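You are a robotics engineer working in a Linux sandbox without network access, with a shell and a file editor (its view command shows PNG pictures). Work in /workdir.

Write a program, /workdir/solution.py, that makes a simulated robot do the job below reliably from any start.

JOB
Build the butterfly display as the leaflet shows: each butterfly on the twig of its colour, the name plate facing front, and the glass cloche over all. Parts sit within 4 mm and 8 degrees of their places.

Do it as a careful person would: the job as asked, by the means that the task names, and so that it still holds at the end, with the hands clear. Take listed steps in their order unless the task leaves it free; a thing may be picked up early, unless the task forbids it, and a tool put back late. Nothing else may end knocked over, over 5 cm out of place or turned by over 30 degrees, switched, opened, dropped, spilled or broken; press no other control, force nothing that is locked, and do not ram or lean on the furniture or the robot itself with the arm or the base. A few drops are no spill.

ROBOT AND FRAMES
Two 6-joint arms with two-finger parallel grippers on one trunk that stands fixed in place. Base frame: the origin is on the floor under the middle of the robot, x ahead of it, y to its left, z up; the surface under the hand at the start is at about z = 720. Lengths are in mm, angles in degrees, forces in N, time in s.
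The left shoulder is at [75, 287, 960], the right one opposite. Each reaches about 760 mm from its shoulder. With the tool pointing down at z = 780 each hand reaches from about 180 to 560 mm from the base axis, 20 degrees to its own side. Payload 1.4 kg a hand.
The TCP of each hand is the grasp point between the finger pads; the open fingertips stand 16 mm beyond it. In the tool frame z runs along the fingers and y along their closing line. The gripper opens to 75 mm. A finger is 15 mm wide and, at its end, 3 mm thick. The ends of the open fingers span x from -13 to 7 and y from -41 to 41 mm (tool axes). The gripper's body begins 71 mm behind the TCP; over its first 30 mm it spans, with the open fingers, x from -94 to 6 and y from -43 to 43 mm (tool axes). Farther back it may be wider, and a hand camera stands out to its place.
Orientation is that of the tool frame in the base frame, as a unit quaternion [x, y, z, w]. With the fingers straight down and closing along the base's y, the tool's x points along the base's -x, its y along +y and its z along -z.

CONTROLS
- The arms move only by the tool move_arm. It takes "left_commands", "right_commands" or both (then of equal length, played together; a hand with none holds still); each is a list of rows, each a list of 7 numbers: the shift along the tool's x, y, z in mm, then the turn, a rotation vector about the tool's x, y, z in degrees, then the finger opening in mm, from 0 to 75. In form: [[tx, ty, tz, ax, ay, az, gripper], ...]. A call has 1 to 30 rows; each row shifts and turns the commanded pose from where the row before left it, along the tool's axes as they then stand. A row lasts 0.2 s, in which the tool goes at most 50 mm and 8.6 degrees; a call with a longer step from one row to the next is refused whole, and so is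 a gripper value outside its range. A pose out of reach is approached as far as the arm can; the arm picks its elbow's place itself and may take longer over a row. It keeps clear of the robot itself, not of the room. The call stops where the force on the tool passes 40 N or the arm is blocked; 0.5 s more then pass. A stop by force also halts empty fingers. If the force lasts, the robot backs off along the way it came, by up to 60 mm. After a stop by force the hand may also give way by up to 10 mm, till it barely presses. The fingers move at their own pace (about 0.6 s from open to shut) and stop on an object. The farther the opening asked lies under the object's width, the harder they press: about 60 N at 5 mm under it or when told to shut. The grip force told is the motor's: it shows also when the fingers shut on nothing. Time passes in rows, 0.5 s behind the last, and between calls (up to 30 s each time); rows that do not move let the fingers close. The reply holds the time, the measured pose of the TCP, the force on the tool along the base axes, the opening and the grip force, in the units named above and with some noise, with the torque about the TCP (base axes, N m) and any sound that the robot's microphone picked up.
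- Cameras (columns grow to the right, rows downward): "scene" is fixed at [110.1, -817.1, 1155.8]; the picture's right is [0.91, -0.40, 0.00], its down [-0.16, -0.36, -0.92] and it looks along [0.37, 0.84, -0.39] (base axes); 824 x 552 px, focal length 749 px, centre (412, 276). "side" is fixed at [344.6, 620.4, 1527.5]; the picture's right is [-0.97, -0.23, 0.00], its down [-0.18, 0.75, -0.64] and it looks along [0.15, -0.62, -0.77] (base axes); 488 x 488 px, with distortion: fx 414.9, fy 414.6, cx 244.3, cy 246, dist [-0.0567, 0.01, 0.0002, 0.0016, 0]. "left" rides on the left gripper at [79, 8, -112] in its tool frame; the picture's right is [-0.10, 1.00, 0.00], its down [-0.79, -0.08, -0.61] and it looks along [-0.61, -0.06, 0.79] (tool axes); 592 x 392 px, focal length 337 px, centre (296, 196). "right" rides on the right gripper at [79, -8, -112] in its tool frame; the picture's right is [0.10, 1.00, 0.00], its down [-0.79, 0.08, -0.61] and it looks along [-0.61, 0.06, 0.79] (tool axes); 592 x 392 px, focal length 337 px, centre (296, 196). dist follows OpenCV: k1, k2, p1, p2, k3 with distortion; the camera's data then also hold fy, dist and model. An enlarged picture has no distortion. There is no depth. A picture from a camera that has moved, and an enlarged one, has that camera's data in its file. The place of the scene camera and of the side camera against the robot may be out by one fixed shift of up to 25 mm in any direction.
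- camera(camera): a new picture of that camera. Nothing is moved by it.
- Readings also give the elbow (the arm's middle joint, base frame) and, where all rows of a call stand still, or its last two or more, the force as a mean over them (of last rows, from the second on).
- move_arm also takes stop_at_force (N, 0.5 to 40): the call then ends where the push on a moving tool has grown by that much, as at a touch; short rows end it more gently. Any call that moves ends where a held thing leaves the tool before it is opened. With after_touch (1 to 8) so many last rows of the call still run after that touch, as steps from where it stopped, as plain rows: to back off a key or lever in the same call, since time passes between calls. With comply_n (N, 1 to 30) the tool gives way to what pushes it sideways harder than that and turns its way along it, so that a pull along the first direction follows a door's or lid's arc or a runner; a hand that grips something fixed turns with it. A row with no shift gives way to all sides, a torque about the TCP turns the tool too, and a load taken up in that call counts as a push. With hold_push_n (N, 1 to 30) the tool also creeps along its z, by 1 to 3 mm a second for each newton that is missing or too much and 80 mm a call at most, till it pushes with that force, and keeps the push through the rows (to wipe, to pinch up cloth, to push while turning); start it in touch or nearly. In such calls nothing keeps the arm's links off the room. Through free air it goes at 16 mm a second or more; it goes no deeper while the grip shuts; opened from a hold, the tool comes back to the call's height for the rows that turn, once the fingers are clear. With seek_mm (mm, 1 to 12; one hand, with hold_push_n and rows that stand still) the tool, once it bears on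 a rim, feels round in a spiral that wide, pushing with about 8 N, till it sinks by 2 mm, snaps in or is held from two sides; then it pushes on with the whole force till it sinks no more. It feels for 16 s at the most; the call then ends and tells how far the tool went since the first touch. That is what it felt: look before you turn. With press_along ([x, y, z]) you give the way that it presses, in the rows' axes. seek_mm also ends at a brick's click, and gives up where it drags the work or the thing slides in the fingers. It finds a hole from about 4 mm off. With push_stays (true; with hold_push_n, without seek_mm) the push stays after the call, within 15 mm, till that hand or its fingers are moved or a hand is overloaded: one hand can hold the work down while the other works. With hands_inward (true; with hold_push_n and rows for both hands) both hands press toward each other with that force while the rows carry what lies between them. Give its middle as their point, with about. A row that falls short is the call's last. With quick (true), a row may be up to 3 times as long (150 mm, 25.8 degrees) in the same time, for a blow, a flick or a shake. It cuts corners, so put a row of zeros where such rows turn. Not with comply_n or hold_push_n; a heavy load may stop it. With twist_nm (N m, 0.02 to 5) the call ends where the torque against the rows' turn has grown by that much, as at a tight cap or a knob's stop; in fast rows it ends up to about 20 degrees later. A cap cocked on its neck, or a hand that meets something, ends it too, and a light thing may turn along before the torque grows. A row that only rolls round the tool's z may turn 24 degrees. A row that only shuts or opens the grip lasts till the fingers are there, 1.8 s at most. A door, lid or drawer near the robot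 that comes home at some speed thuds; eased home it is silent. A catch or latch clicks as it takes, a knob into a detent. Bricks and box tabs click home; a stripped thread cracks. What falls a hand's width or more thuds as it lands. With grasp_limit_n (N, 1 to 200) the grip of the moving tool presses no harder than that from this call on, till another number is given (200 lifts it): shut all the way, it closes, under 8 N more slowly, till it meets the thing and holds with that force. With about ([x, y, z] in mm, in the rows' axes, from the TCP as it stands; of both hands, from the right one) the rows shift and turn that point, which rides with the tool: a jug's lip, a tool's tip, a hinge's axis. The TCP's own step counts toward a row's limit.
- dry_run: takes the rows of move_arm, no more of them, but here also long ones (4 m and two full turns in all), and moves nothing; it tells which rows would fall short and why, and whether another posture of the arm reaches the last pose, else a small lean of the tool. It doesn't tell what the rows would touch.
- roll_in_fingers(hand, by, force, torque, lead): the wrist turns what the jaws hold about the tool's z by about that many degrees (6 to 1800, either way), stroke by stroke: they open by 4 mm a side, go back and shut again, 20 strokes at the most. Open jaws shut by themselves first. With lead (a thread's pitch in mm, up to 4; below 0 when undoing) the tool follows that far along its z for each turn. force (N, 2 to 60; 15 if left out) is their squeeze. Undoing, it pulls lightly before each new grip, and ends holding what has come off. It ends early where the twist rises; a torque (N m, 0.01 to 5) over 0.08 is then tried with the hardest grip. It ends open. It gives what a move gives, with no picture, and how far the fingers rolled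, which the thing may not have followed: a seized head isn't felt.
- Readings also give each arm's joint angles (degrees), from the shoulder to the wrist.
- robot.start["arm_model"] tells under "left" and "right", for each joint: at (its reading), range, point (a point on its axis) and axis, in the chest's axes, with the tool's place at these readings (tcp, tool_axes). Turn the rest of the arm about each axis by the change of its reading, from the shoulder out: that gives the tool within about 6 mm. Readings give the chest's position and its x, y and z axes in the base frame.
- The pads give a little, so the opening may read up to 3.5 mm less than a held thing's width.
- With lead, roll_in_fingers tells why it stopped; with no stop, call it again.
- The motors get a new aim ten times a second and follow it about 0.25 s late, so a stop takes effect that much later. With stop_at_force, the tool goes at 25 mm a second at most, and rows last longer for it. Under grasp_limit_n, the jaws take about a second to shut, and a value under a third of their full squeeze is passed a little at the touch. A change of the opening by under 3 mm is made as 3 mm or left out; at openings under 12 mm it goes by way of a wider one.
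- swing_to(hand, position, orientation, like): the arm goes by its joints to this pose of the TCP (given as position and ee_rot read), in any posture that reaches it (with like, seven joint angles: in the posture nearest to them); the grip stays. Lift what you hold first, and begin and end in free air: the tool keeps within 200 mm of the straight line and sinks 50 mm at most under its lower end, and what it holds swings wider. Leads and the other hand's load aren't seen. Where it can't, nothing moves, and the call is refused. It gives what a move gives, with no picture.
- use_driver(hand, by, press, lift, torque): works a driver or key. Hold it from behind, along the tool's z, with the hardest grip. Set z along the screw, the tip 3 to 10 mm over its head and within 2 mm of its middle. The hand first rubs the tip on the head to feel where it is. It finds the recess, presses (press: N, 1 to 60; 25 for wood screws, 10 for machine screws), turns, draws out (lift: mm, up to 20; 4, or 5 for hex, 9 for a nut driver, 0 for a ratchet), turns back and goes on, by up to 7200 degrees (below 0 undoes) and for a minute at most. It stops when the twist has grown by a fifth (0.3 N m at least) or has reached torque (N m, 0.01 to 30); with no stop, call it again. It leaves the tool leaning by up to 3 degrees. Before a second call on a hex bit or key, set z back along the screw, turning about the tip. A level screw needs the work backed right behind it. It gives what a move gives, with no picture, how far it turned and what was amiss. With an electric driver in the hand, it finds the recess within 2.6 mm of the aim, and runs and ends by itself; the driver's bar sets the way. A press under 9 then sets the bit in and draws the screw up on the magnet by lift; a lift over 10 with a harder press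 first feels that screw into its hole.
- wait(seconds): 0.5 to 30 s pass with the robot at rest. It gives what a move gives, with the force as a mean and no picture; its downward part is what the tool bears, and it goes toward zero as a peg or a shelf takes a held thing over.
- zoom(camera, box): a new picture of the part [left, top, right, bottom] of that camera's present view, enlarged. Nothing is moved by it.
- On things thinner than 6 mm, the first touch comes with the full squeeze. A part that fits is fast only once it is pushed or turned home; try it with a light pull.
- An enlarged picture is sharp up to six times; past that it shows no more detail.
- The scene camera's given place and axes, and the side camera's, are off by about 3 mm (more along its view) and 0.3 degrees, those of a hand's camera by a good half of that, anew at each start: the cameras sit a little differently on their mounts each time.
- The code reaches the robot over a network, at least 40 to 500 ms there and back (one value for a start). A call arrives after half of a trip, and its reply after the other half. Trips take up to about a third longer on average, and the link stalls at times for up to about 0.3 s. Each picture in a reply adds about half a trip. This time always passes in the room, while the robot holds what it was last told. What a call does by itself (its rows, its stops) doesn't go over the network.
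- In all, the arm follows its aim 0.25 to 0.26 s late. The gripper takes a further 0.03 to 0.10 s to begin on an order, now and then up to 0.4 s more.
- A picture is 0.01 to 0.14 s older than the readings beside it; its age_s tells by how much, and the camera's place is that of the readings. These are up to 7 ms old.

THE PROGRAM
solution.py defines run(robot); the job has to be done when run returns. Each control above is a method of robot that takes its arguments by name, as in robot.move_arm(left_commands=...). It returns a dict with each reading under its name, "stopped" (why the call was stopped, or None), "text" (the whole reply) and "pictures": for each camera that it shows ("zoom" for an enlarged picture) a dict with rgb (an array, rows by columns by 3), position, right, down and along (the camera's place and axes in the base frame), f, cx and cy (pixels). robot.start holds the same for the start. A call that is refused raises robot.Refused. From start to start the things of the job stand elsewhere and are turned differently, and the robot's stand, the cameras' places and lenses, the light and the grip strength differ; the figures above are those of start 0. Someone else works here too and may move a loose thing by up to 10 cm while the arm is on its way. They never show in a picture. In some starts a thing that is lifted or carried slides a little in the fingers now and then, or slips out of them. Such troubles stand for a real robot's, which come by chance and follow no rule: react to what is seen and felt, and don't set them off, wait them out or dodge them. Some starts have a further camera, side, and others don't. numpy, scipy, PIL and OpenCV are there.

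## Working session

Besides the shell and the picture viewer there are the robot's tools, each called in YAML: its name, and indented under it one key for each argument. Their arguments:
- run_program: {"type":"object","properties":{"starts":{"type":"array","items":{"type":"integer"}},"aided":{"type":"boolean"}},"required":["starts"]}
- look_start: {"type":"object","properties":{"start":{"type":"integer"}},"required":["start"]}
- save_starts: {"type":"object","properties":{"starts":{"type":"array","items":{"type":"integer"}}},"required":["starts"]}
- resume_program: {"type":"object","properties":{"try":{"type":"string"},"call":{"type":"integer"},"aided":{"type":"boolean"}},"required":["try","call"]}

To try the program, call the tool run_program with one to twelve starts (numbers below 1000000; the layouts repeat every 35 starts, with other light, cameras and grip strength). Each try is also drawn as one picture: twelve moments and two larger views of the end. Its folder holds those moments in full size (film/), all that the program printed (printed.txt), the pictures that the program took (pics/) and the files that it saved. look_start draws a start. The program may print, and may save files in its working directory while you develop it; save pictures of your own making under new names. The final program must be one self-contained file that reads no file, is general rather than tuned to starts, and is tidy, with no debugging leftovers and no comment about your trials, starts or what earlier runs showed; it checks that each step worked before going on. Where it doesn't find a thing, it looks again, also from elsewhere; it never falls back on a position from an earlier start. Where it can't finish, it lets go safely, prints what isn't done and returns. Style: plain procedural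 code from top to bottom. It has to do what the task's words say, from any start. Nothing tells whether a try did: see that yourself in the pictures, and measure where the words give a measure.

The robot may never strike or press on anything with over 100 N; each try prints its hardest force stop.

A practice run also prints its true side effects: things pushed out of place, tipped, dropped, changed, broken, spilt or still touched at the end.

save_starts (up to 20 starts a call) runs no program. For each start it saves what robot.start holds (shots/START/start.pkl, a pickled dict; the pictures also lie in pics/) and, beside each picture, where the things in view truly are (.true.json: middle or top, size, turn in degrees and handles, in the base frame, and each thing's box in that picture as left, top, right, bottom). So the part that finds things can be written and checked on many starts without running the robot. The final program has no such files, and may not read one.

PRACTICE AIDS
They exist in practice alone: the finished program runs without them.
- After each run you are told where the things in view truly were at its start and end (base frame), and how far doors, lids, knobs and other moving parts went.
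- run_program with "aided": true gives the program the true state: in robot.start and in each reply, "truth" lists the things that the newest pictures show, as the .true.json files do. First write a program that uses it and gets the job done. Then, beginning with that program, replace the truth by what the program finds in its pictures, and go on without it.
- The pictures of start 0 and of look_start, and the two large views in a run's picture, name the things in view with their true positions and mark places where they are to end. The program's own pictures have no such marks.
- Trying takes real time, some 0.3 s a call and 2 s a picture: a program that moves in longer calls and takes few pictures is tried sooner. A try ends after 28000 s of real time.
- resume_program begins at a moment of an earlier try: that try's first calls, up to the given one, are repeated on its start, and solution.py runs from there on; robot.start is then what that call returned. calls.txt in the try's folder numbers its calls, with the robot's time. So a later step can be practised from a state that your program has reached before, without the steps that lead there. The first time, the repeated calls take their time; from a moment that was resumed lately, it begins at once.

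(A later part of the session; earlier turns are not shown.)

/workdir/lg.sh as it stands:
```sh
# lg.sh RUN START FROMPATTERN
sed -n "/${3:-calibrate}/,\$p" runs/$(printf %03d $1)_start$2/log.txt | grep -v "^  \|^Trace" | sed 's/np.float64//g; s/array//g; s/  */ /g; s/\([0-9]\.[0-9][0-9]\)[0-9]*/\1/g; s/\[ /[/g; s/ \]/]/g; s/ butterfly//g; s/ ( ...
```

View /workdir/v/a.png

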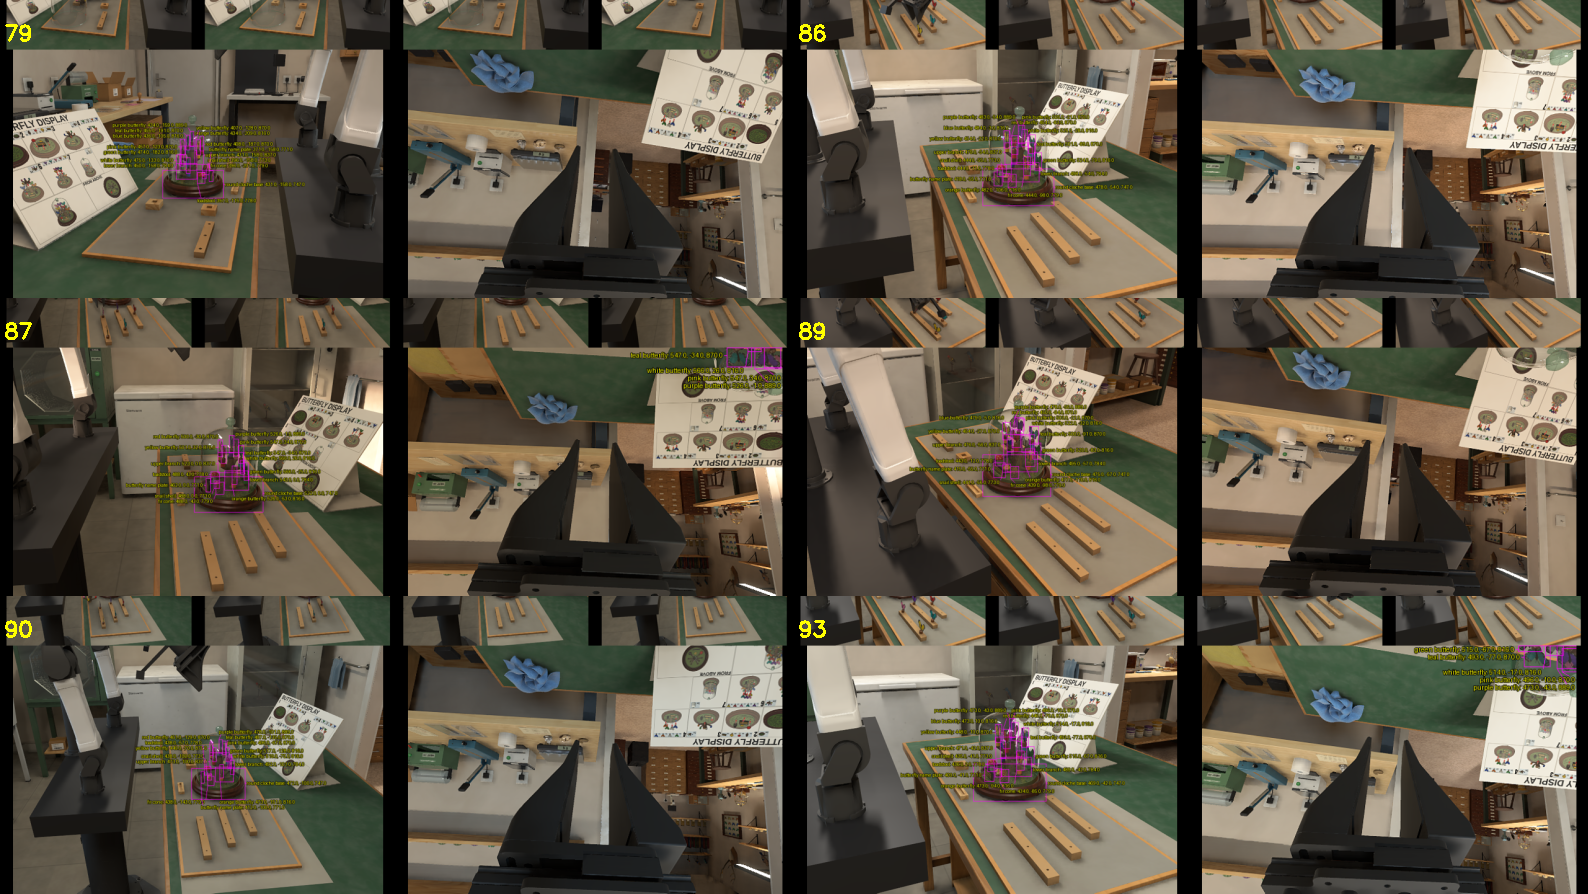

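run_program:
  starts: [70,73,77,83,88,74]

```text
start 70: the program ran to its end; ended at 1239 s after 903 calls; force stops 0; side effects: none; picture: runs/034_start70/film.png
truly, at the start (base frame, mm): round cloche base middle [496.0, -50.0, 747.0], turned -90.0 degrees; lower branch middle [428.0, 141.0, 765.0], turned -90.0 degrees; blue butterfly middle [474.0, -310.0, 763.0], turned -90.0 degrees; orange butterfly middle [549.0, -340.0, 763.0], turned -90.0 degrees; white butterfly middle [399.0, -354.0, 763.0], turned -90.0 degrees; green butterfly middle [550.0, -190.0, 763.0], turned -90.0 degrees; upper branch middle [336.0, 126.0, 764.0], turned -72.0 degrees; yellow butterfly middle [399.0, -429.0, 763.0], turned -90.0 degrees; red butterfly middle [550.0, -265.0, 763.0], turned -90.0 degrees; pink butterfly middle [399.0, -279.0, 763.0], turned -90.0 degrees; teal butterfly middle [474.0, -385.0, 763.0], turned -90.0 degrees; purple butterfly middle [475.0, -235.0, 763.0], turned -90.0 degrees; snail shell middle [435.0, 267.0, 744.0], turned -57.0 degrees; toadstool middle [363.0, 394.0, 750.0], turned -180.0 degrees; fir cone middle [348.0, 285.0, 751.0], turned 143.0 degrees; butterfly name plate middle [356.0, -49.0, 748.0], turned -90.0 degrees
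truly, at the end (base frame, mm): round cloche base middle [496.0, -50.0, 747.0], turned -90.0 degrees; lower branch middle [516.0, -50.0, 784.0], turned -90.0 degrees; blue butterfly middle [500.0, 4.0, 816.0], turned -89.0 degrees; orange butterfly middle [500.0, -100.0, 816.0], turned -91.0 degrees; white butterfly middle [539.0, -23.0, 816.0], turned -90.0 degrees; green butterfly middle [542.0, -75.0, 816.0], turned -90.0 degrees; upper branch middle [497.0, -50.0, 837.0], turned -90.0 degrees; yellow butterfly middle [474.0, -18.0, 870.0], turned -85.0 degrees; red butterfly middle [473.0, -79.0, 870.0], turned -90.0 degrees; pink butterfly middle [522.0, -17.0, 870.0], turned -90.0 degrees; teal butterfly middle [521.0, -83.0, 870.0], turned -91.0 degrees; purple butterfly middle [500.0, -49.0, 889.0], turned -89.0 degrees; snail shell middle [461.0, -50.0, 773.0], turned -30.0 degrees; toadstool middle [462.0, -7.0, 778.0], turned -4.0 degrees; fir cone middle [462.0, -93.0, 779.0], turned -13.0 degrees; butterfly name plate middle [436.0, -49.0, 771.0], turned -91.0 degrees

start 73: the program ran to its end; ended at 1337 s after 1011 calls; force stops 0; side effects: none; picture: runs/034_start73/film.png
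truly, at the start (base frame, mm): round cloche base middle [522.0, 0.0, 747.0], turned -90.0 degrees; lower branch middle [453.0, 190.0, 765.0], turned -90.0 degrees; blue butterfly middle [502.0, -260.0, 763.0], turned -90.0 degrees; orange butterfly middle [577.0, -290.0, 763.0], turned -90.0 degrees; white butterfly middle [427.0, -305.0, 763.0], turned -90.0 degrees; green butterfly middle [577.0, -140.0, 763.0], turned -90.0 degrees; upper branch middle [594.0, 180.0, 768.0], turned -90.0 degrees; yellow butterfly middle [427.0, -380.0, 763.0], turned -90.0 degrees; red butterfly middle [577.0, -215.0, 763.0], turned -90.0 degrees; pink butterfly middle [427.0, -230.0, 763.0], turned -90.0 degrees; teal butterfly middle [502.0, -335.0, 763.0], turned -90.0 degrees; purple butterfly middle [502.0, -185.0, 763.0], turned -90.0 degrees; snail shell middle [505.0, 465.0, 735.0], turned -18.0 degrees; toadstool middle [382.0, 328.0, 750.0], turned -58.0 degrees; fir cone middle [394.0, 458.0, 742.0], turned -117.0 degrees; butterfly name plate middle [382.0, 0.0, 748.0], turned -90.0 degrees
truly, at the end (base frame, mm): round cloche base middle [522.0, 0.0, 747.0], turned -90.0 degrees; lower branch middle [543.0, 0.0, 784.0], turned -90.0 degrees; blue butterfly middle [526.0, 52.0, 816.0], turned -89.0 degrees; orange butterfly middle [528.0, -51.0, 816.0], turned -88.0 degrees; white butterfly middle [568.0, 24.0, 816.0], turned -89.0 degrees; green butterfly middle [567.0, -25.0, 816.0], turned -89.0 degrees; upper branch middle [523.0, 1.0, 837.0], turned -90.0 degrees; yellow butterfly middle [501.0, 29.0, 870.0], turned -88.0 degrees; red butterfly middle [500.0, -28.0, 870.0], turned -87.0 degrees; pink butterfly middle [548.0, 33.0, 870.0], turned -94.0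 degrees; teal butterfly middle [548.0, -35.0, 870.0], turned -92.0 degrees; purple butterfly middle [525.0, 2.0, 889.0], turned -90.0 degrees; snail shell middle [488.0, 0.0, 773.0], turned -29.0 degrees; toadstool middle [488.0, 42.0, 778.0], turned 104.0 degrees; fir cone middle [487.0, -43.0, 779.0], turned 55.0 degrees; butterfly name plate middle [462.0, -1.0, 771.0], turned -90.0 degrees

start 77: the program ran to its end; ended at 1276 s after 842 calls; force stops 0; side effects: none; picture: runs/034_start77/film.png
truly, at the start (base frame, mm): round cloche base middle [419.0, -159.0, 747.0], turned -90.0 degrees; lower branch middle [350.0, 31.0, 765.0], turned -90.0 degrees; blue butterfly middle [400.0, -419.0, 763.0], turned -90.0 degrees; orange butterfly middle [476.0, -449.0, 763.0], turned -90.0 degrees; white butterfly middle [326.0, -464.0, 763.0], turned -90.0 degrees; green butterfly middle [475.0, -299.0, 763.0], turned -90.0 degrees; upper branch middle [439.0, 47.0, 764.0], turned 122.0 degrees; yellow butterfly middle [326.0, -539.0, 763.0], turned -90.0 degrees; red butterfly middle [475.0, -374.0, 763.0], turned -90.0 degrees; pink butterfly middle [325.0, -389.0, 763.0], turned -90.0 degrees; teal butterfly middle [401.0, -494.0, 763.0], turned -90.0 degrees; purple butterfly middle [400.0, -344.0, 763.0], turned -90.0 degrees; snail shell middle [342.0, 322.0, 735.0], turned -71.0 degrees; toadstool middle [280.0, 246.0, 750.0], turned -147.0 degrees; fir cone middle [275.0, 128.0, 751.0], turned -44.0 degrees; butterfly name plate middle [279.0, -159.0, 748.0], turned -90.0 degrees
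truly, at the end (base frame, mm): round cloche base middle [419.0, -159.0, 747.0], turned -90.0 degrees; lower branch middle [440.0, -159.0, 784.0], turned -89.0 degrees; blue butterfly middle [424.0, -106.0, 816.0], turned -90.0 degrees; orange butterfly middle [423.0, -210.0, 816.0], turned -90.0 degrees; white butterfly middle [463.0, -131.0, 816.0], turned -90.0 degrees; green butterfly middle [464.0, -182.0, 816.0], turned -89.0 degrees; upper branch middle [421.0, -159.0, 837.0], turned -90.0 degrees; yellow butterfly middle [397.0, -131.0, 870.0], turned -90.0 degrees; red butterfly middle [398.0, -188.0, 870.0], turned -90.0 degrees; pink butterfly middle [444.0, -124.0, 870.0], turned -90.0 degrees; teal butterfly middle [445.0, -194.0, 870.0], turned -91.0 degrees; purple butterfly middle [424.0, -159.0, 889.0], turned -90.0 degrees; snail shell middle [385.0, -159.0, 773.0], turned 159.0 degrees; toadstool middle [386.0, -116.0, 778.0], turned -137.0 degrees; fir cone middle [386.0, -202.0, 779.0], turned -107.0 degrees; butterfly name plate middle [359.0, -159.0, 771.0], turned -90.0 degrees

start 83: the program ran to its end; ended at 1639 s after 891 calls; force stops 0; side effects: none; picture: runs/034_start83/film.png
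truly, at the start (base frame, mm): round cloche base middle [466.0, -101.0, 747.0], turned -90.0 degrees; lower branch middle [420.0, 66.0, 753.0], turned -179.0 degrees; blue butterfly middle [445.0, -361.0, 763.0], turned -90.0 degrees; orange butterfly middle [520.0, -392.0, 763.0], turned -90.0 degrees; white butterfly middle [370.0, -406.0, 763.0], turned -90.0 degrees; green butterfly middle [520.0, -242.0, 763.0], turned -90.0 degrees; upper branch middle [603.0, 76.0, 755.0], turned 28.0 degrees; yellow butterfly middle [370.0, -481.0, 763.0], turned -90.0 degrees; red butterfly middle [520.0, -317.0, 763.0], turned -90.0 degrees; pink butterfly middle [370.0, -331.0, 763.0], turned -90.0 degrees; teal butterfly middle [445.0, -436.0, 763.0], turned -90.0 degrees; purple butterfly middle [445.0, -286.0, 763.0], turned -90.0 degrees; snail shell middle [326.0, 310.0, 744.0], turned -171.0 degrees; toadstool middle [480.0, 377.0, 741.0], turned -151.0 degrees; fir cone middle [331.0, 159.0, 751.0], turned -156.0 degrees; butterfly name plate middle [326.0, -101.0, 748.0], turned -90.0 degrees
truly, at the end (base frame, mm): round cloche base middle [466.0, -101.0, 747.0], turned -90.0 degrees; lower branch middle [485.0, -102.0, 784.0], turned -90.0 degrees; blue butterfly middle [471.0, -50.0, 816.0], turned -91.0 degrees; orange butterfly middle [471.0, -153.0, 816.0], turned -90.0 degrees; white butterfly middle [509.0, -78.0, 816.0], turned -89.0 degrees; green butterfly middle [511.0, -128.0, 816.0], turned -89.0 degrees; upper branch middle [466.0, -102.0, 837.0], turned -89.0 degrees; yellow butterfly middle [441.0, -72.0, 870.0], turned -93.0 degrees; red butterfly middle [442.0, -132.0, 870.0], turned -90.0 degrees; pink butterfly middle [488.0, -67.0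, 870.0], turned -88.0 degrees; teal butterfly middle [490.0, -135.0, 870.0], turned -89.0 degrees; purple butterfly middle [468.0, -103.0, 889.0], turned -89.0 degrees; snail shell middle [432.0, -102.0, 773.0], turned -128.0 degrees; toadstool middle [432.0, -58.0, 778.0], turned -136.0 degrees; fir cone middle [432.0, -144.0, 779.0], turned 35.0 degrees; butterfly name plate middle [406.0, -101.0, 771.0], turned -90.0 degrees

start 88: the program ran to its end; ended at 1570 s after 1119 calls; force stops 0; side effects: none; picture: runs/034_start88/film.png
truly, at the start (base frame, mm): round cloche base middle [563.0, -52.0, 747.0], turned -89.0 degrees; lower branch middle [564.0, 128.0, 759.0], turned -88.0 degrees; blue butterfly middle [547.0, -312.0, 763.0], turned -89.0 degrees; orange butterfly middle [622.0, -341.0, 763.0], turned -89.0 degrees; white butterfly middle [472.0, -358.0, 763.0], turned -89.0 degrees; green butterfly middle [620.0, -191.0, 763.0], turned -89.0 degrees; upper branch middle [397.0, 227.0, 764.0], turned -87.0 degrees; yellow butterfly middle [473.0, -433.0, 763.0], turned -89.0 degrees; red butterfly middle [621.0, -266.0, 763.0], turned -89.0 degrees; pink butterfly middle [471.0, -283.0, 763.0], turned -89.0 degrees; teal butterfly middle [548.0, -387.0, 763.0], turned -89.0 degrees; purple butterfly middle [546.0, -237.0, 763.0], turned -89.0 degrees; snail shell middle [486.0, 306.0, 744.0], turned 79.0 degrees; toadstool middle [572.0, 417.0, 741.0], turned -112.0 degrees; fir cone middle [528.0, 423.0, 742.0], turned -108.0 degrees; butterfly name plate middle [423.0, -54.0, 748.0], turned -89.0 degrees
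truly, at the end (base frame, mm): round cloche base middle [564.0, -52.0, 747.0], turned -89.0 degrees; lower branch middle [584.0, -52.0, 784.0], turned -90.0 degrees; blue butterfly middle [569.0, 1.0, 816.0], turned -90.0 degrees; orange butterfly middle [570.0, -104.0, 816.0], turned -91.0 degrees; white butterfly middle [607.0, -25.0, 816.0], turned -91.0 degrees; green butterfly middle [607.0, -76.0, 816.0], turned -90.0 degrees; upper branch middle [565.0, -52.0, 837.0], turned -89.0 degrees; yellow butterfly middle [541.0, -21.0, 870.0], turned -85.0 degrees; red butterfly middle [542.0, -82.0, 870.0], turned -86.0 degrees; pink butterfly middle [589.0, -17.0, 870.0], turned -87.0 degrees; teal butterfly middle [590.0, -85.0, 870.0], turned -87.0 degrees; purple butterfly middle [567.0, -53.0, 889.0], turned -86.0 degrees; snail shell middle [530.0, -52.0, 773.0], turned 107.0 degrees; toadstool middle [529.0, -10.0, 778.0], turned -137.0 degrees; fir cone middle [530.0, -95.0, 779.0], turned 150.0 degrees; butterfly name plate middle [504.0, -53.0, 771.0], turned -89.0 degrees

start 74: the program ran to its end; ended at 1669 s after 1083 calls; force stops 0; side effects: none; picture: runs/034_start74/film.png
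truly, at the start (base frame, mm): round cloche base middle [479.0, -51.0, 747.0], turned -92.0 degrees; lower branch middle [417.0, 142.0, 765.0], turned -92.0 degrees; blue butterfly middle [449.0, -310.0, 763.0], turned -92.0 degrees; orange butterfly middle [522.0, -343.0, 763.0], turned -92.0 degrees; white butterfly middle [372.0, -352.0, 763.0], turned -92.0 degrees; green butterfly middle [528.0, -193.0, 763.0], turned -92.0 degrees; upper branch middle [557.0, 126.0, 768.0], turned -92.0 degrees; yellow butterfly middle [369.0, -427.0, 763.0], turned -92.0 degrees; red butterfly middle [525.0, -268.0, 763.0], turned -92.0 degrees; pink butterfly middle [375.0, -277.0, 763.0], turned -92.0 degrees; teal butterfly middle [446.0, -385.0, 763.0], turned -92.0 degrees; purple butterfly middle [451.0, -235.0, 763.0], turned -92.0 degrees; snail shell middle [451.0, 463.0, 731.0], turned 35.0 degrees; toadstool middle [342.0, 269.0, 750.0], turned -174.0 degrees; fir cone middle [425.0, 340.0, 751.0], turned 113.0 degrees; butterfly name plate middle [339.0, -45.0, 748.0], turned -92.0 degrees
truly, at the end (base frame, mm): round cloche base middle [479.0, -51.0, 747.0], turned -92.0 degrees; lower branch middle [515.0, -63.0, 785.0], turned -98.0 degrees; blue butterfly middle [530.0, -15.0, 819.0], turned -103.0 degrees; orange butterfly middle [525.0, -341.0, 763.0], turned -92.0 degrees; white butterfly middle [559.0, -45.0, 795.0], turned -122.0 degrees; green butterfly middle [552.0, -94.0, 795.0], turned -98.0 degrees; upper branch middle [558.0, 126.0, 768.0], turned -92.0 degrees; yellow butterfly middle [369.0, -427.0, 763.0], turned -92.0 degrees; red butterfly middle [525.0, -268.0, 763.0], turned -92.0 degrees; pink butterfly middle [375.0, -277.0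, 763.0], turned -92.0 degrees; teal butterfly middle [446.0, -385.0, 763.0], turned -92.0 degrees; purple butterfly middle [452.0, -235.0, 763.0], turned -92.0 degrees; snail shell middle [445.0, -50.0, 773.0], turned -134.0 degrees; toadstool middle [446.0, -7.0, 778.0], turned -52.0 degrees; fir cone middle [443.0, -93.0, 779.0], turned -174.0 degrees; butterfly name plate middle [419.0, -48.0, 771.0], turned -92.0 degrees
abort at orange butterfly
```

```bash
cd /workdir; for s in 70 73 77 83 88 74; do echo == $s; grep -hE "DROP|PRINT|ABORT| ! |STOP|is_seated cloche True" runs/034_start$s/log.txt | cut -c1-200; done
```

```text
== 70
[136 230s] PRINT snail: the left hand met something
[463 652s] PRINT green butterfly: it does not go in; trying again
[901 1232s] is_seated cloche True [-0.6 -2.2 -0.   0.  -0.   0. ] (0.0s)
[903 1239s] PRINT The display is complete.
[903 1239s] PRINT calls 903 robot time 1239 real 1854 cpu 153 rss 513
== 73
[481 646s] PRINT green butterfly: it does not go in; trying again
[483 648s] plan green butterfly merit -42 right [ 0 -2 18] y79 p34 STOP [ -20. -260.  -31.    0.    0.  -80.] (1.4s)
[1009 1330s] is_seated cloche True [ 0.4 -1.  -0.5  0.   0.   0. ] (0.0s)
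[1011 1337s] PRINT The display is complete.
[1011 1337s] PRINT calls 1011 robot time 1337 real 1987 cpu 147 rss 511
== 77
[336 532s] PRINT blue butterfly: it does not go in; trying again
[840 1269s] is_seated cloche True [-0.7 -2.1  0.9  0.  -0.  -0. ] (0.0s)
[842 1276s] PRINT The display is complete.
[842 1276s] PRINT calls 842 robot time 1276 real 1937 cpu 164 rss 512
== 83
[260 516s] PRINT name plate: it does not go in; trying again
[889 1632s] is_seated cloche True [ 0.7 -1.   0.6  0.   0.   0. ] (0.0s)
[891 1639s] PRINT The display is complete.
[891 1639s] PRINT calls 891 robot time 1639 real 2296 cpu 182 rss 509
== 88
[279 410s] plan lower branch merit -27 left [ 40 -25  41] y-45 p-30 STOP [-85. 190. -32.  -0.  -0. -90.] (1.2s)
[425 607s] PRINT white butterfly: there is no clear way for the right arm; trying again
[425 607s] PRINT white butterfly: there is no clear way for the right arm; trying again
[425 607s] PRINT white butterfly: there is no clear way for the right arm; trying again
[425 607s] PRINT white butterfly: there is no clear way for the right arm; trying again
[425 607s] PRINT white butterfly: there is no clear way for the right arm; trying again
[425 607s] plan white butterfly merit -53 right [ 0  0 19] y79 p45 STOP [ -95. -305.  -31.    0.    0.  -80.] (1.5s)
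[511 726s] PRINT green butterfly: there is no clear way for the right arm; trying again
[545 762s] plan orange butterfly merit -46 right [ 0  0 20] y101 p-5 STOP [ -95. -305.  -31.    0.    0.  180.] (2.1s)
[625 884s] PRINT orange butterfly: it does not go in; trying again
[916 1262s] PRINT purple butterfly: a pose is out of the right arm's reach
[1117 1564s] is_seated cloche True [ 1.6 -1.1  0.3  0.   0.  -0. ] (0.0s)
[1119 1570s] PRINT The display is complete.
[1119 1570s] PRINT calls 1119 robot time 1570 real 2356 cpu 192 rss 511
== 74
[256 418s] PRINT name plate: it does not go in; trying again
[503 730s] PRINT orange butterfly: the right hand met something; trying again
[546 780s] PRINT orange butterfly: the lower branch is not seen where it was; trying again
[603 856s] PRINT orange butterfly: it does not go in; trying again
[610 864s] PRINT orange butterfly: the lower branch is not seen where it was; trying again
[624 891s] PRINT orange butterfly: the lower branch is not seen where it was; trying again
[632 903s] plan orange butterfly merit -60 right [1 8 3] y89 p11 STOP [ -95. -305.  -31.    0.    0.  -60.] (0.8s)
[639 917s] PRINT orange butterfly: the right hand met something; trying again
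[669 971s] PRINT orange butterfly: the lower branch is not seen where it was; trying again
[683 998s] PRINT orange butterfly: the lower branch is not seen where it was; trying again
[697 1024s] PRINT orange butterfly: the lower branch is not seen where it was; trying again
[712 1051s] PRINT orange butterfly: the lower branch is not seen where it was; trying again
[726 1077s] PRINT orange butterfly: the lower branch is not seen where it was; trying again
[734 1092s] plan orange butterfly merit -20 right [-1  1 20] y90 p-20 STOP [  55. -290.  -31.    0.    0.  160.] (1.0s)
[779 1161s] PRINT orange butterfly: the lower branch is not seen where it was; trying again
[793 1186s] PRINT orange butterfly: the lower branch is not seen where it was; trying again
[807 1213s] PRINT orange butterfly: the lower branch is not seen where it was; trying again
[821 1239s] PRINT orange butterfly: the lower branch is not seen where it was; trying again
[835 1265s] PRINT orange butterfly: the lower branch is not seen where it was; trying again
[843 1281s] plan orange butterfly merit -15 right [-1  0 20] y-90 p0 STOP [  55. -290.  -31.    0.    0.    0.] (0.4s)
[891 1348s] PRINT orange butterfly: the lower branch is not seen where it was; trying again
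[905 1373s] PRINT orange butterfly: the lower branch is not seen where it was; trying again
[919 1399s] PRINT orange butterfly: the lower branch is not seen where it was; trying again
[933 1425s] PRINT orange butterfly: the lower branch is not seen where it was; trying again
[947 1451s] PRINT orange butterfly: the lower branch is not seen where it was; trying again
[955 1465s] plan orange butterfly merit -16 right [ 1  0 19] y90 p-0 STOP [  55. -290.  -31.    0.    0.    0.] (0.4s)
[999 1527s] PRINT orange butterfly: the lower branch is not seen where it was; trying again
[1012 1550s] PRINT orange butterfly: the lower branch is not seen where it was; trying again
[1026 1577s] PRINT orange butterfly: the lower branch is not seen where it was; trying again
[1039 1602s] PRINT orange butterfly: the lower branch is not seen where it was; trying again
[1053 1628s] PRINT orange butterfly: the lower branch is not seen where it was; trying again
[1061 1644s] plan orange butterfly merit -15 right [ 0  0 19] y-90 p0 STOP [  55. -290.  -31.    0.    0.    0.] (0.4s)
[1083 1669s] ABORT
[1083 1669s] PRINT calls 1083 robot time 1669 real 2537 cpu 163 rss 508
```

```bash
cd /workdir && M=1 W=190 ./lg2.sh 34 74 474 512; cat lg2.sh mvs.py sh.py
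```

```text
476 take width 10.6
484 registered #144 [483, 484] lower branch s0.83 tilt 1.0 yaw -0.1 [0.3 0. 0.6] [2.1 -1.5 -0.3]
484 fit_held #145 s0.74 d[0.9 -1. 2.3 -2.7 -0.2 -0.1]
484 observe off [-0.9 -1.2 27.3 -2.7 -0.9 0.1] drift [0.3 -0.1 0.5]
488 registered #146 [487, 488] lower branch s0.85 tilt 0.9 yaw -0.2 [0.2 -0. -0.1] [2.4 -0.9 -0.2]
488 fit_held #147 s0.68 d[-0.3 0. 0.4 2. -0.2 0.1]
488 observe off [-0.2 0.1 16.7 1.5 0.1 0.] drift [0.4 -0.1 0.5]
490 registered #148 [489, 490] lower branch s0.85 tilt 1.0 yaw -0.2 [0. -0.1 0.1] [2.2 -0.7 -0.]
490 fit_held #149 s0.74 d[0.6 -4.4 7.7 0.8 -0. -0.]
490 observe off [0.4 -4.6 24.4 2.4 0.1 0.] drift [0.4 -0.2 0.6]
494 registered #150 [493, 494] lower branch s0.80 tilt 5.0 yaw -1.4 [-0.2 -0.9 -0.6] [0.6 -0.3 -0.1]
494 fit_held #151 s0.69 d[0.4 0.6 -0.8 0.7 -0.5 0.1]
494 observe off [0.6 2.4 19.5 -3.3 -1.5 1.] drift [0.3 -1.1 -0.1]
500 registered #152 [499, 500] lower branch s0.83 tilt 7.3 yaw -0.5 [0.3 -1.1 -0.2] [1.7 -0.8 -1.4]
500 fit_held #153 s0.63 d[0.8 -1.5 0.7 -2.7 -0.5 -0.1]
500 observe off [1.3 0.6 20.1 -5.4 0.8 -1.1] drift [0.5 -2.2 -0.3]
503 PRINT orange: the right hand met something; trying again
505 plan orange merit -37 right [-2 8 9] y90 p2
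510 registered #154 [509, 510] lower branch s0.75 tilt 0.6 yaw -1.5 [-1. 2. 1.4] [-0.4 -0.1 1.1]
510 fit_held #155 s0.66 d[-1.9 0. 10.2 -3.6 2.5 -0.3]
510 observe off [-2.2 -1.4 29. 3. 2.2 1.1] drift [-0.5 -0.3 1.]
# lg2.sh RUN START FROMCALL TOCALL : terse log without match lines (M=1 keeps them)
W=${W:-150} ./lg.sh $1 $2 | sed 's/^\[\([0-9]*\) [0-9]*s\]/\1/' | awk -v a=$3 -v b=$4 '$1>=a && $1<=b' | grep -v "locate $\|locate$\|put $\|put$\|put TROUBLE\|sink TROUBLE\|observe TROUBLE\|take TROUBLE" | { if [ -z "$M" ]; then grep -v " match #" | sed 's/registered \(#[0-9]*\) \[[^]]*\] \(.* yaw [-0-9.]*\).*/\1 \2/; s/ drift.*//; s/observe //'; else cat; fi; }
# mvs.py RUN START from to : tool readings per move
exec(open('/workdir/devlib.py').read())
r=tuple(map(int,sys.argv[1:3])); a,b=map(int,sys.argv[3:5])
L=pickle.load(open(rundir(r)+'/log.pkl','rb')); ns=numbers(r); m=meta(r,[n for n in ns if n<=a][-1])
for call,h,k,rep,cmd in L['moves']:
    if a<=call<=b:
        arm=m['arms'][h]; j=joints_for(h,reading_of(rep,h)); jc=joints_for(h,cmd); T=true_tool(arm,j); Tc=true_tool(arm,jc)
        print(call,h[0],len(k[h+'_commands']),'cmd',Tc[:3,3].round(1),'at',T[:3,3].round(1),'z',T[:3,2].round(2),'lag',(jc-j).round(1),'j',j.round().astype(int),'F',np.round(rep[h+'_contact_force']).astype(int),'w',rep[h+'_width'],rep['stopped'] or '')
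# sh.py RUN START items...   item = #fit  or picture number
import sys
from devlib import *
r=(int(sys.argv[1]),int(sys.argv[2])); L=pickle.load(open(rundir(r)+'/log.pkl','rb')); out=[]; W=int(os.environ.get('W',592)); COLS=int(os.environ.get('C',3))
for it in sys.argv[3:]:
    if it[0]=='f':
        call,ns,bodies,cams=L['fits'][int(it[1:])]
        for n,cam in zip(ns,cams):
            p=pic(r,n); I=draw(p,bodies,(),1,cam) if not os.environ.get('RAW') else draw(p,[]); out.append((I,f'{it} p{n} {p["hand"]}'))
    else: p=pic(r,int(it)); out.append((draw(p,[]),f'p{it} {p["hand"]}'))
ims=[]
for I,t in out:
    I=cv2.resize(I,(W,W*392//592),interpolation=cv2.INTER_AREA if W<592 else cv2.INTER_CUBIC); cv2.putText(I,t,(4,14),0,.5,(0,255,255),1); ims.append(I)
while len(ims)%COLS: ims.append(ims[0]*0)
cv2.imwrite('/workdir/v/a.png',np.vstack([np.hstack(ims[i:i+COLS]) for i in range(0,len(ims),COLS)]))
```

```bash
cd /workdir && export OMP_NUM_THREADS=1 && W=592 C=2 python3 sh.py 34 74 f147 f149 f151; python3 mvs.py 34 74 474 506
```

```text
474 r 3 cmd [  54.1 -288.6   -2. ] at [  55.3 -289.3   -1.8] z [-0.    0.01 -1.  ] lag [ 0.2  0.   0.   0.2 -0.3  0.4] j [  0  52  80  45   1 -89] F [ 8  0 -2] w 26.4 
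475 r 2 cmd [  54.1 -288.6   -2. ] at [  55.5 -289.1    0.1] z [-0.01  0.   -1.  ] lag [ 0.1 -0.   0.6 -0.6 -0.1  0. ] j [  0  52  79  46   0 -88] F [-3  0  0] w 10.6 
476 r 2 cmd [  54.1 -288.6   -2. ] at [  55.5 -289.1   -0. ] z [-0.01  0.   -1.  ] lag [ 0.1 -0.1  0.6 -0.6 -0.1  0. ] j [  0  52  79  46   0 -88] F [-1 -1  0] w 10.6 
477 r 5 cmd [  55.3 -288.6   15.8] at [  54.3 -289.    13.6] z [-0.01  0.   -1.  ] lag [ 0.1 -0.1 -0.3  0.3 -0.1  0. ] j [  0  50  79  48   0 -88] F [ 0 -1 -2] w 10.6 
478 r 4 cmd [  56.3 -288.7   37.1] at [  54.4 -289.6   35.3] z [-0.01  0.   -1.  ] lag [ 0.1  0.1 -0.7  0.4 -0.1  0.1] j [  0  48  77  51   0 -88] F [0 0 0] w 10.6 
479 l 11 cmd [-122.3  345.4  387.5] at [-121.9  342.9  384.8] z [ 0.65  0.01 -0.76] lag [ 0.7  0.1 -0.6  0.4 -0.4  0.2] j [-1 -8 79 70  0  0] F [-2  0 -7] w 37.4 
480 r 12 cmd [  3.8 -52.   83.8] at [  3.4 -53.   86.1] z [-0.    0.01 -1.  ] lag [-0.   1.1 -1.4  0.9  0.2  0.6] j [ 31  50  62  64   1 -58] F [7 4 0] w 10.6 
481 r 4 cmd [  4.3 -51.7  74.2] at [  3.5 -53.2  78.2] z [-0.    0.01 -1.  ] lag [ 0.1  1.3 -1.3  0.5  0.1  0.5] j [ 30  50  63  63   1 -58] F [-1 -1  0] w 10.6 
482 l 8 cmd [-234.2  135.   292.1] at [-236.1  135.1  291.8] z [ 0.45 -0.32 -0.83] lag [ 0.3  0.2 -0.2 -0.2 -0.1  0.2] j [-50 -17 105  59   7 -13] F [1 0 2] w 37.4 
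485 r 5 cmd [  6.6 -52.7  65.6] at [  4.7 -54.2  66.2] z [-0.02  0.05 -1.  ] lag [-0.1  0.6 -1.   0.3  0.3  0.1] j [ 29  50  65  60   4 -59] F [1 2 0] w 10.6 
486 r 3 cmd [  7.2 -52.3  67.3] at [  4.8 -53.9  67.2] z [-0.02  0.05 -1.  ] lag [-0.1  0.7 -1.3  0.5  0.3  0.1] j [ 29  50  65  60   4 -59] F [-1  0  0] w 10.6 
491 r 4 cmd [  5.4 -46.3  57.6] at [  4.4 -48.1  60.7] z [-0.01  0.02 -1.  ] lag [ 0.1  1.7 -2.3  1.4 -0.   0.3] j [ 31  52  63  61   2 -58] F [-1 -1  1] w 10.6 
492 r 3 cmd [  4.1 -45.8  55.3] at [  3.6 -47.6  59.9] z [-0.02  0.01 -1.  ] lag [ 0.2  1.1 -1.   0.2 -0.   0.2] j [ 31  53  63  61   2 -57] F [-1 -2  0] w 10.6 
495 r 5 cmd [  5.3 -47.7  57.1] at [  4.9 -50.7  59.3] z [-0.03  0.06 -1.  ] lag [-0.   0.7 -0.8  0.1  0.8  0.1] j [ 29  52  64  60   5 -58] F [3 3 1] w 10.6 
496 r 3 cmd [  4.1 -47.6  55.2] at [  4.5 -50.3  59.1] z [-0.03  0.06 -1.  ] lag [-0.   0.7 -0.5 -0.1  0.9  0.3] j [ 29  52  65  60   5 -58] F [3 1 2] w 10.6 
497 r 3 cmd [  2.7 -47.2  53.6] at [  3.9 -50.4  58.5] z [-0.03  0.07 -1.  ] lag [ 0.1  1.  -0.7  0.1  0.8  0.5] j [ 29  51  65  59   5 -58] F [2 1 1] w 10.6 
498 r 3 cmd [  1.8 -48.2  48.8] at [  4.2 -51.2  57.7] z [-0.04  0.07 -1.  ] lag [ 0.1  1.6 -0.9  0.3  0.9  0.4] j [ 29  52  64  60   5 -58] F [-1  0  2] w 10.6 
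501 r 7 cmd [  1.1 -47.9  49.8] at [  3.1 -53.6  57. ] z [-0.01  0.15 -0.99] lag [ 0.2  1.2 -0.6 -0.2  1.6  0.1] j [ 28  47  72  53   9 -60] F [0 0 2] w 10.6 
502 r 3 cmd [ -1.9 -45.6  43.1] at [  2.6 -52.9  56. ] z [-0.02  0.15 -0.99] lag [ 0.5  1.9 -0.5 -0.5  1.6  0.4] j [ 28  47  72  53   9 -60] F [ 1 -1  4] w 10.6 
503 r 5 cmd [  1.5 -47.6  48.9] at [  3.7 -51.   56.9] z [-0.04  0.07 -1.  ] lag [ 0.3  1.8 -1.4  0.7  0.6  0.4] j [ 29  52  65  59   5 -58] F [-1 -1  1] w 10.6 
504 r 5 cmd [  2.8 -46.8  69.8] at [  3.  -50.6  68.4] z [-0.04  0.07 -1.  ] lag [ 0.2  0.4 -1.1  0.7  0.5  0.2] j [ 29  51  63  62   5 -58] F [2 0 0] w 10.6 
505 r 3 cmd [  3.4 -47.9  75.1] at [  2.3 -51.5  71.6] z [-0.05  0.07 -1.  ] lag [ 0.2 -0.  -0.9  0.4  0.4  0.2] j [ 29  51  63  63   5 -58] F [ 0  0 -2] w 10.6 
506 r 3 cmd [  2.3 -50.5  72. ] at [  0.9 -51.3  70.8] z [-0.02  0.16 -0.99] lag [-0.1  0.1 -0.4  0.1  0.3 -0. ] j [ 28  46  71  55   9 -60] F [4 2 0] w 10.6 
```

View /workdir/v/a.png

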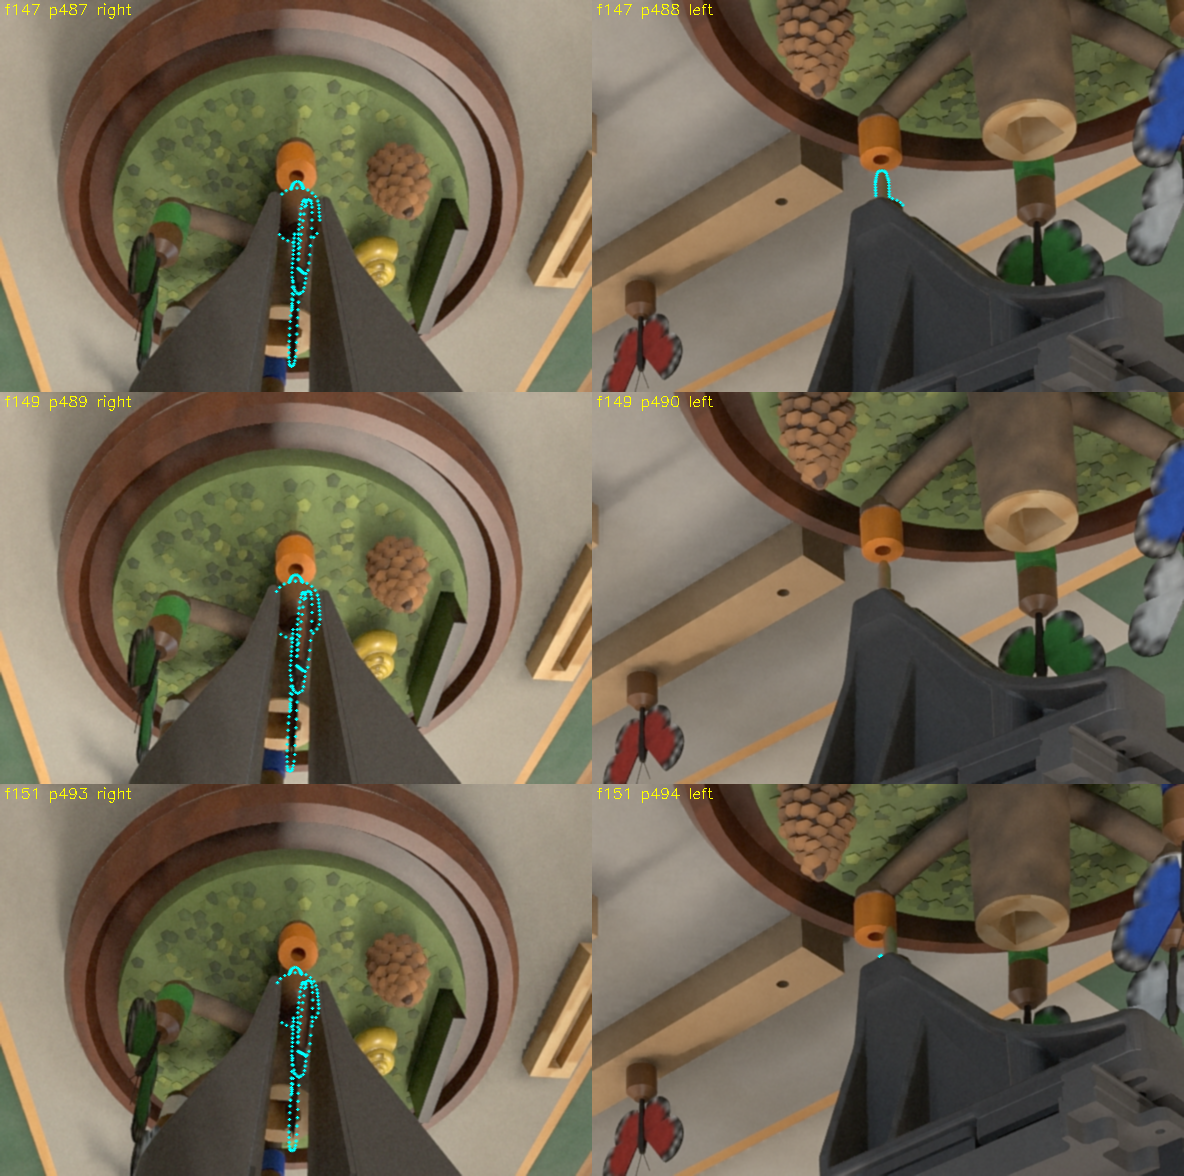

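```bash
cd /workdir && export OMP_NUM_THREADS=1 && M=1 W=190 ./lg2.sh 34 74 511 560;  python3 mvs.py 34 74 507 550 | cut -c1-150
```

```text
515 registered #156 [514, 515] lower branch s0.78 tilt 6.0 yaw -0.4 [0.3 0.3 -2.] [0.2 -1. -0.8]
515 fit_held #157 s0.72 d[-1.2 -1.1 0.1 -2.1 1.6 -0.]
515 observe off [-2.4 3.2 18.7 -7.5 0.8 -1.1] drift [-0.2 0.1 -0.9]
521 registered #158 [520, 521] lower branch s0.75 tilt 7.8 yaw 0.4 [-0.2 -0.6 0.4] [-0.4 -0.4 -0.9]
521 fit_held #159 s0.73 d[-0.2 0.1 0.4 0. -0.3 -0.]
521 observe off [-2.8 1.9 19.4 -2. -0.7 -1.] drift [-0.3 -0.5 -0.6]
546 registered #160 [545, 546] lower branch NONE
546 PRINT orange: the lower branch is not seen where it was; trying again
555 follow_base [0. 0. 0. 0. 0. 0.] fit [-0.2 0.1 0. 0. -0. -0.3] s0.85
555 plan orange merit -34 right [2 7 -1] y90 p8
560 registered #161 [559, 560] lower branch s0.78 tilt 17.0 yaw 0.0 [0.3 0.1 -5.9] [1.7 -1.4 -8.6]
560 fit_held #162 s0.61 d[0.8 0.1 0. 1.8 -0.4 0.1]
560 observe off [2.6 11.7 25.4 -7.5 1.7 0.5] drift [0. -0.3 -6.4]
507 r 4 cmd [  1.8 -50.   58.7] at [  1.5 -49.8  62.1] z [-0.02  0.16 -0.99] lag [-0.1  0.8 -0.6  0.3  0.3 -0. ] j [ 28  47  72  54   9 -60] F [-1  0 
508 l 8 cmd [-92.3 114.4 116. ] at [-92.7 111.3 118.3] z [ 0.4  -0.69 -0.61] lag [ 0.8  0.3  0.3 -0.4 -0.9  0.2] j [-27   9 132  -8 -27  19] F [0 0 2]
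511 r 5 cmd [  3.1 -47.2  46. ] at [  3.9 -47.3  49.3] z [ 0.02  0.12 -0.99] lag [ 0.2  0.9 -0.8  0.6 -0.5  0.6] j [ 29  48  73  51   6 -58] F [1 0 1]
512 r 3 cmd [  2.9 -45.8  49.3] at [  3.8 -46.6  50.8] z [ 0.02  0.12 -0.99] lag [ 0.3  0.4 -0.4  0.2 -0.5  0.6] j [ 29  48  73  51   6 -58] F [-2 -1 
513 r 3 cmd [  2.4 -45.3  49.8] at [  2.6 -46.5  48.5] z [ 0.02  0.11 -0.99] lag [ 0.1  0.1 -0.5  0.5  0.1  0.4] j [ 30  48  73  51   5 -58] F [2 0 1]
516 r 8 cmd [  4.9 -48.9  48. ] at [  3.2 -51.   48.2] z [ 0.03  0.23 -0.97] lag [-0.   0.3 -0.5 -0.1  0.5 -0.1] j [ 27  44  81  43  12 -60] F [3 2 1]
517 r 3 cmd [  6.3 -48.9  43.1] at [  3.7 -51.3  47.7] z [ 0.03  0.23 -0.97] lag [-0.1  1.3 -1.1  0.   0.5 -0.2] j [ 27  44  81  43  12 -60] F [1 0 2]
518 r 3 cmd [  7.3 -48.7  42.2] at [  3.9 -51.5  47.4] z [ 0.03  0.23 -0.97] lag [-0.1  1.6 -1.6  0.2  0.5 -0.2] j [ 27  44  81  43  12 -61] F [-3 -2 
519 r 3 cmd [  8.  -48.4  41.6] at [  4.5 -51.6  47.3] z [ 0.03  0.23 -0.97] lag [-0.   1.4 -1.2 -0.3  0.5 -0. ] j [ 27  44  80  44  12 -61] F [-2 -2 
522 r 4 cmd [  9.4 -50.1  36.3] at [  5.5 -52.4  46. ] z [ 0.01  0.26 -0.97] lag [-0.1  1.6 -0.6 -1.2  0.3 -0.2] j [ 26  44  80  44  14 -62] F [-2 -1 
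523 r 3 cmd [ 11.2 -50.4  33.6] at [  6.1 -53.1  45.2] z [ 0.01  0.26 -0.97] lag [-0.1  1.9 -0.5 -1.8  0.2 -0.3] j [ 26  45  80  44  14 -62] F [-4 -2 
524 r 3 cmd [ 12.6 -50.1  31.4] at [  6.6 -53.4  44.8] z [ 0.01  0.25 -0.97] lag [-0.1  2.1 -0.4 -2.2  0.3 -0.4] j [ 26  45  80  44  14 -62] F [-5 -2 
525 r 3 cmd [ 12.6 -50.2  30.8] at [  7.  -53.8  44.2] z [ 0.01  0.26 -0.97] lag [-0.1  1.9 -0.1 -2.6  0.5 -0.4] j [ 26  45  80  44  14 -62] F [0 0 6]
526 r 3 cmd [ 11.7 -50.   26.4] at [  6.8 -53.6  42.7] z [ 0.02  0.25 -0.97] lag [-0.1  2.4 -0.4 -2.4  0.7 -0.3] j [ 26  45  81  43  13 -62] F [-1 -1 
527 r 3 cmd [ 11.9 -48.1  26.2] at [  6.5 -53.2  42.3] z [ 0.01  0.25 -0.97] lag [-0.   2.5 -0.5 -2.6  0.7 -0.1] j [ 26  45  80  43  13 -62] F [-3 -2 
528 r 3 cmd [ 12.4 -46.1  26.4] at [  6.6 -52.7  42.1] z [ 0.01  0.25 -0.97] lag [ 0.1  2.2 -0.1 -3.2  0.8 -0.1] j [ 26  45  80  44  13 -62] F [-3 -2 
529 r 3 cmd [ 12.8 -45.9  30. ] at [  7.2 -53.3  42. ] z [ 0.01  0.25 -0.97] lag [ 0.1  1.6  0.1 -3.1  1.2 -0.3] j [ 26  45  80  43  13 -63] F [ 0 -1 
530 r 4 cmd [ 10.  -44.9  16.9] at [  6.8 -53.6  39.7] z [ 0.02  0.25 -0.97] lag [ 0.3  3.   0.3 -4.   1.3 -0.2] j [ 26  45  81  43  13 -62] F [-2 -2 
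531 r 3 cmd [  9.7 -43.6  12.7] at [  6.9 -53.9  38.2] z [ 0.02  0.25 -0.97] lag [ 0.5  3.4  0.2 -4.3  1.4 -0.2] j [ 26  45  81  42  13 -62] F [-4 -4 
532 r 5 cmd [ 13.9 -46.3  31.1] at [  7.4 -54.8  40. ] z [ 0.02  0.25 -0.97] lag [ 0.1  1.6 -0.6 -2.5  1.3 -0.4] j [ 26  45  81  43  13 -62] F [-4 -3 
533 r 3 cmd [ 13.2 -44.2  32.4] at [  7.5 -54.2  40.4] z [ 0.02  0.25 -0.97] lag [ 0.3  1.5 -0.7 -2.2  1.4 -0.2] j [ 26  45  81  43  13 -62] F [-2 -2 
534 r 3 cmd [ 12.4 -42.4  33.4] at [ 12.4 -48.4  41.6] z [ 0.04  0.27 -0.96] lag [ 0.4  1.5 -0.8 -0.6  0.7  0. ] j [ 26  45  81  41  14 -62] F [-2 -2 
535 r 3 cmd [  8.1 -45.1  33.6] at [  9.9 -46.9  35.3] z [ 0.02  0.28 -0.96] lag [ 0.2  0.9 -1.3  1.4  0.3  0.1] j [ 26  45  81  41  14 -63] F [2 0 0]
536 r 3 cmd [  6.3 -50.4  38.6] at [  9.8 -49.   38.1] z [ 0.02  0.27 -0.96] lag [ 0.1  0.5 -1.1  2.  -0.2  0.4] j [ 26  45  81  42  14 -63] F [ 0  0 
537 r 3 cmd [  4.2 -53.9  41.2] at [  8.1 -51.7  40.4] z [ 0.01  0.27 -0.96] lag [ 0.   0.4 -1.   2.1 -0.3  0.6] j [ 26  45  80  43  14 -63] F [ 1  0 
538 r 3 cmd [  2.4 -55.7  41.3] at [  6.  -52.5  41. ] z [ 0.01  0.27 -0.96] lag [-0.1  0.5 -1.   2.1 -0.3  0.4] j [ 26  45  81  43  14 -63] F [3 2 0]
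539 r 3 cmd [  4.2 -55.8  41. ] at [  5.5 -53.   42.1] z [ 0.01  0.26 -0.96] lag [-0.2  0.8 -1.3  1.9 -0.2  0.1] j [ 26  44  81  43  14 -63] F [0 0 0]
540 r 3 cmd [  4.5 -56.4  38. ] at [  5.6 -53.   41.9] z [-0.    0.26 -0.96] lag [-0.2  1.  -1.   1.2 -0.4  0.3] j [ 26  45  80  44  14 -63] F [-2  0 
541 r 3 cmd [  5.8 -56.5  37.8] at [  5.8 -53.2  41.8] z [-0.    0.26 -0.97] lag [-0.2  1.2 -1.2  1.2 -0.4  0.2] j [ 26  45  80  44  14 -63] F [-2  0 
542 r 3 cmd [  7.5 -56.1  41.5] at [  6.6 -53.9  40.6] z [ 0.01  0.26 -0.97] lag [-0.2  0.3 -0.8  1.  -0.4  0.3] j [ 25  45  80  43  14 -63] F [-1  0 
543 r 4 cmd [  5.9 -54.2  29.9] at [  7.6 -52.7  37.3] z [ 0.01  0.26 -0.97] lag [ 0.1  1.3 -0.6  0.5 -0.4  0.2] j [ 26  45  80  43  14 -62] F [-1  0 
544 r 3 cmd [  5.2 -53.2  27.4] at [  7.3 -52.2  37.1] z [ 0.01  0.26 -0.97] lag [ 0.2  1.5 -0.4  0.1 -0.4  0.3] j [ 26  45  80  43  14 -62] F [-2 -1 
547 r 6 cmd [  7.5 -52.   49.5] at [  4.1 -53.1  45. ] z [-0.01  0.25 -0.97] lag [ 0.   0.1 -1.2  0.7 -0.3  0.2] j [ 26  45  79  45  14 -62] F [ 0  1 
548 r 3 cmd [ 10.8 -51.6  62.8] at [  8.4 -53.4  60.4] z [ 0.02  0.26 -0.97] lag [ 0.   0.4 -1.3  0.8  0.   0.3] j [ 25  43  78  47  14 -62] F [ 0  0 
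549 r 14 cmd [ -97.2 -255.2  374.3] at [ -98.2 -254.4  374.2] z [ 0.59  0.02 -0.8 ] lag [-0.2  0.5 -0.6  0.3 -0.1  0.4] j [ 0 -9 79 70  0  0] F [ 0  1
550 l 7 cmd [-148.7  115.1  167.3] at [-149.3  116.1  164.9] z [ 0.44 -0.32 -0.84] lag [ 0.1 -0.3 -0.  -0.2 -0.2 -0.1] j [-41   0 119  27   2  -5] F [
```

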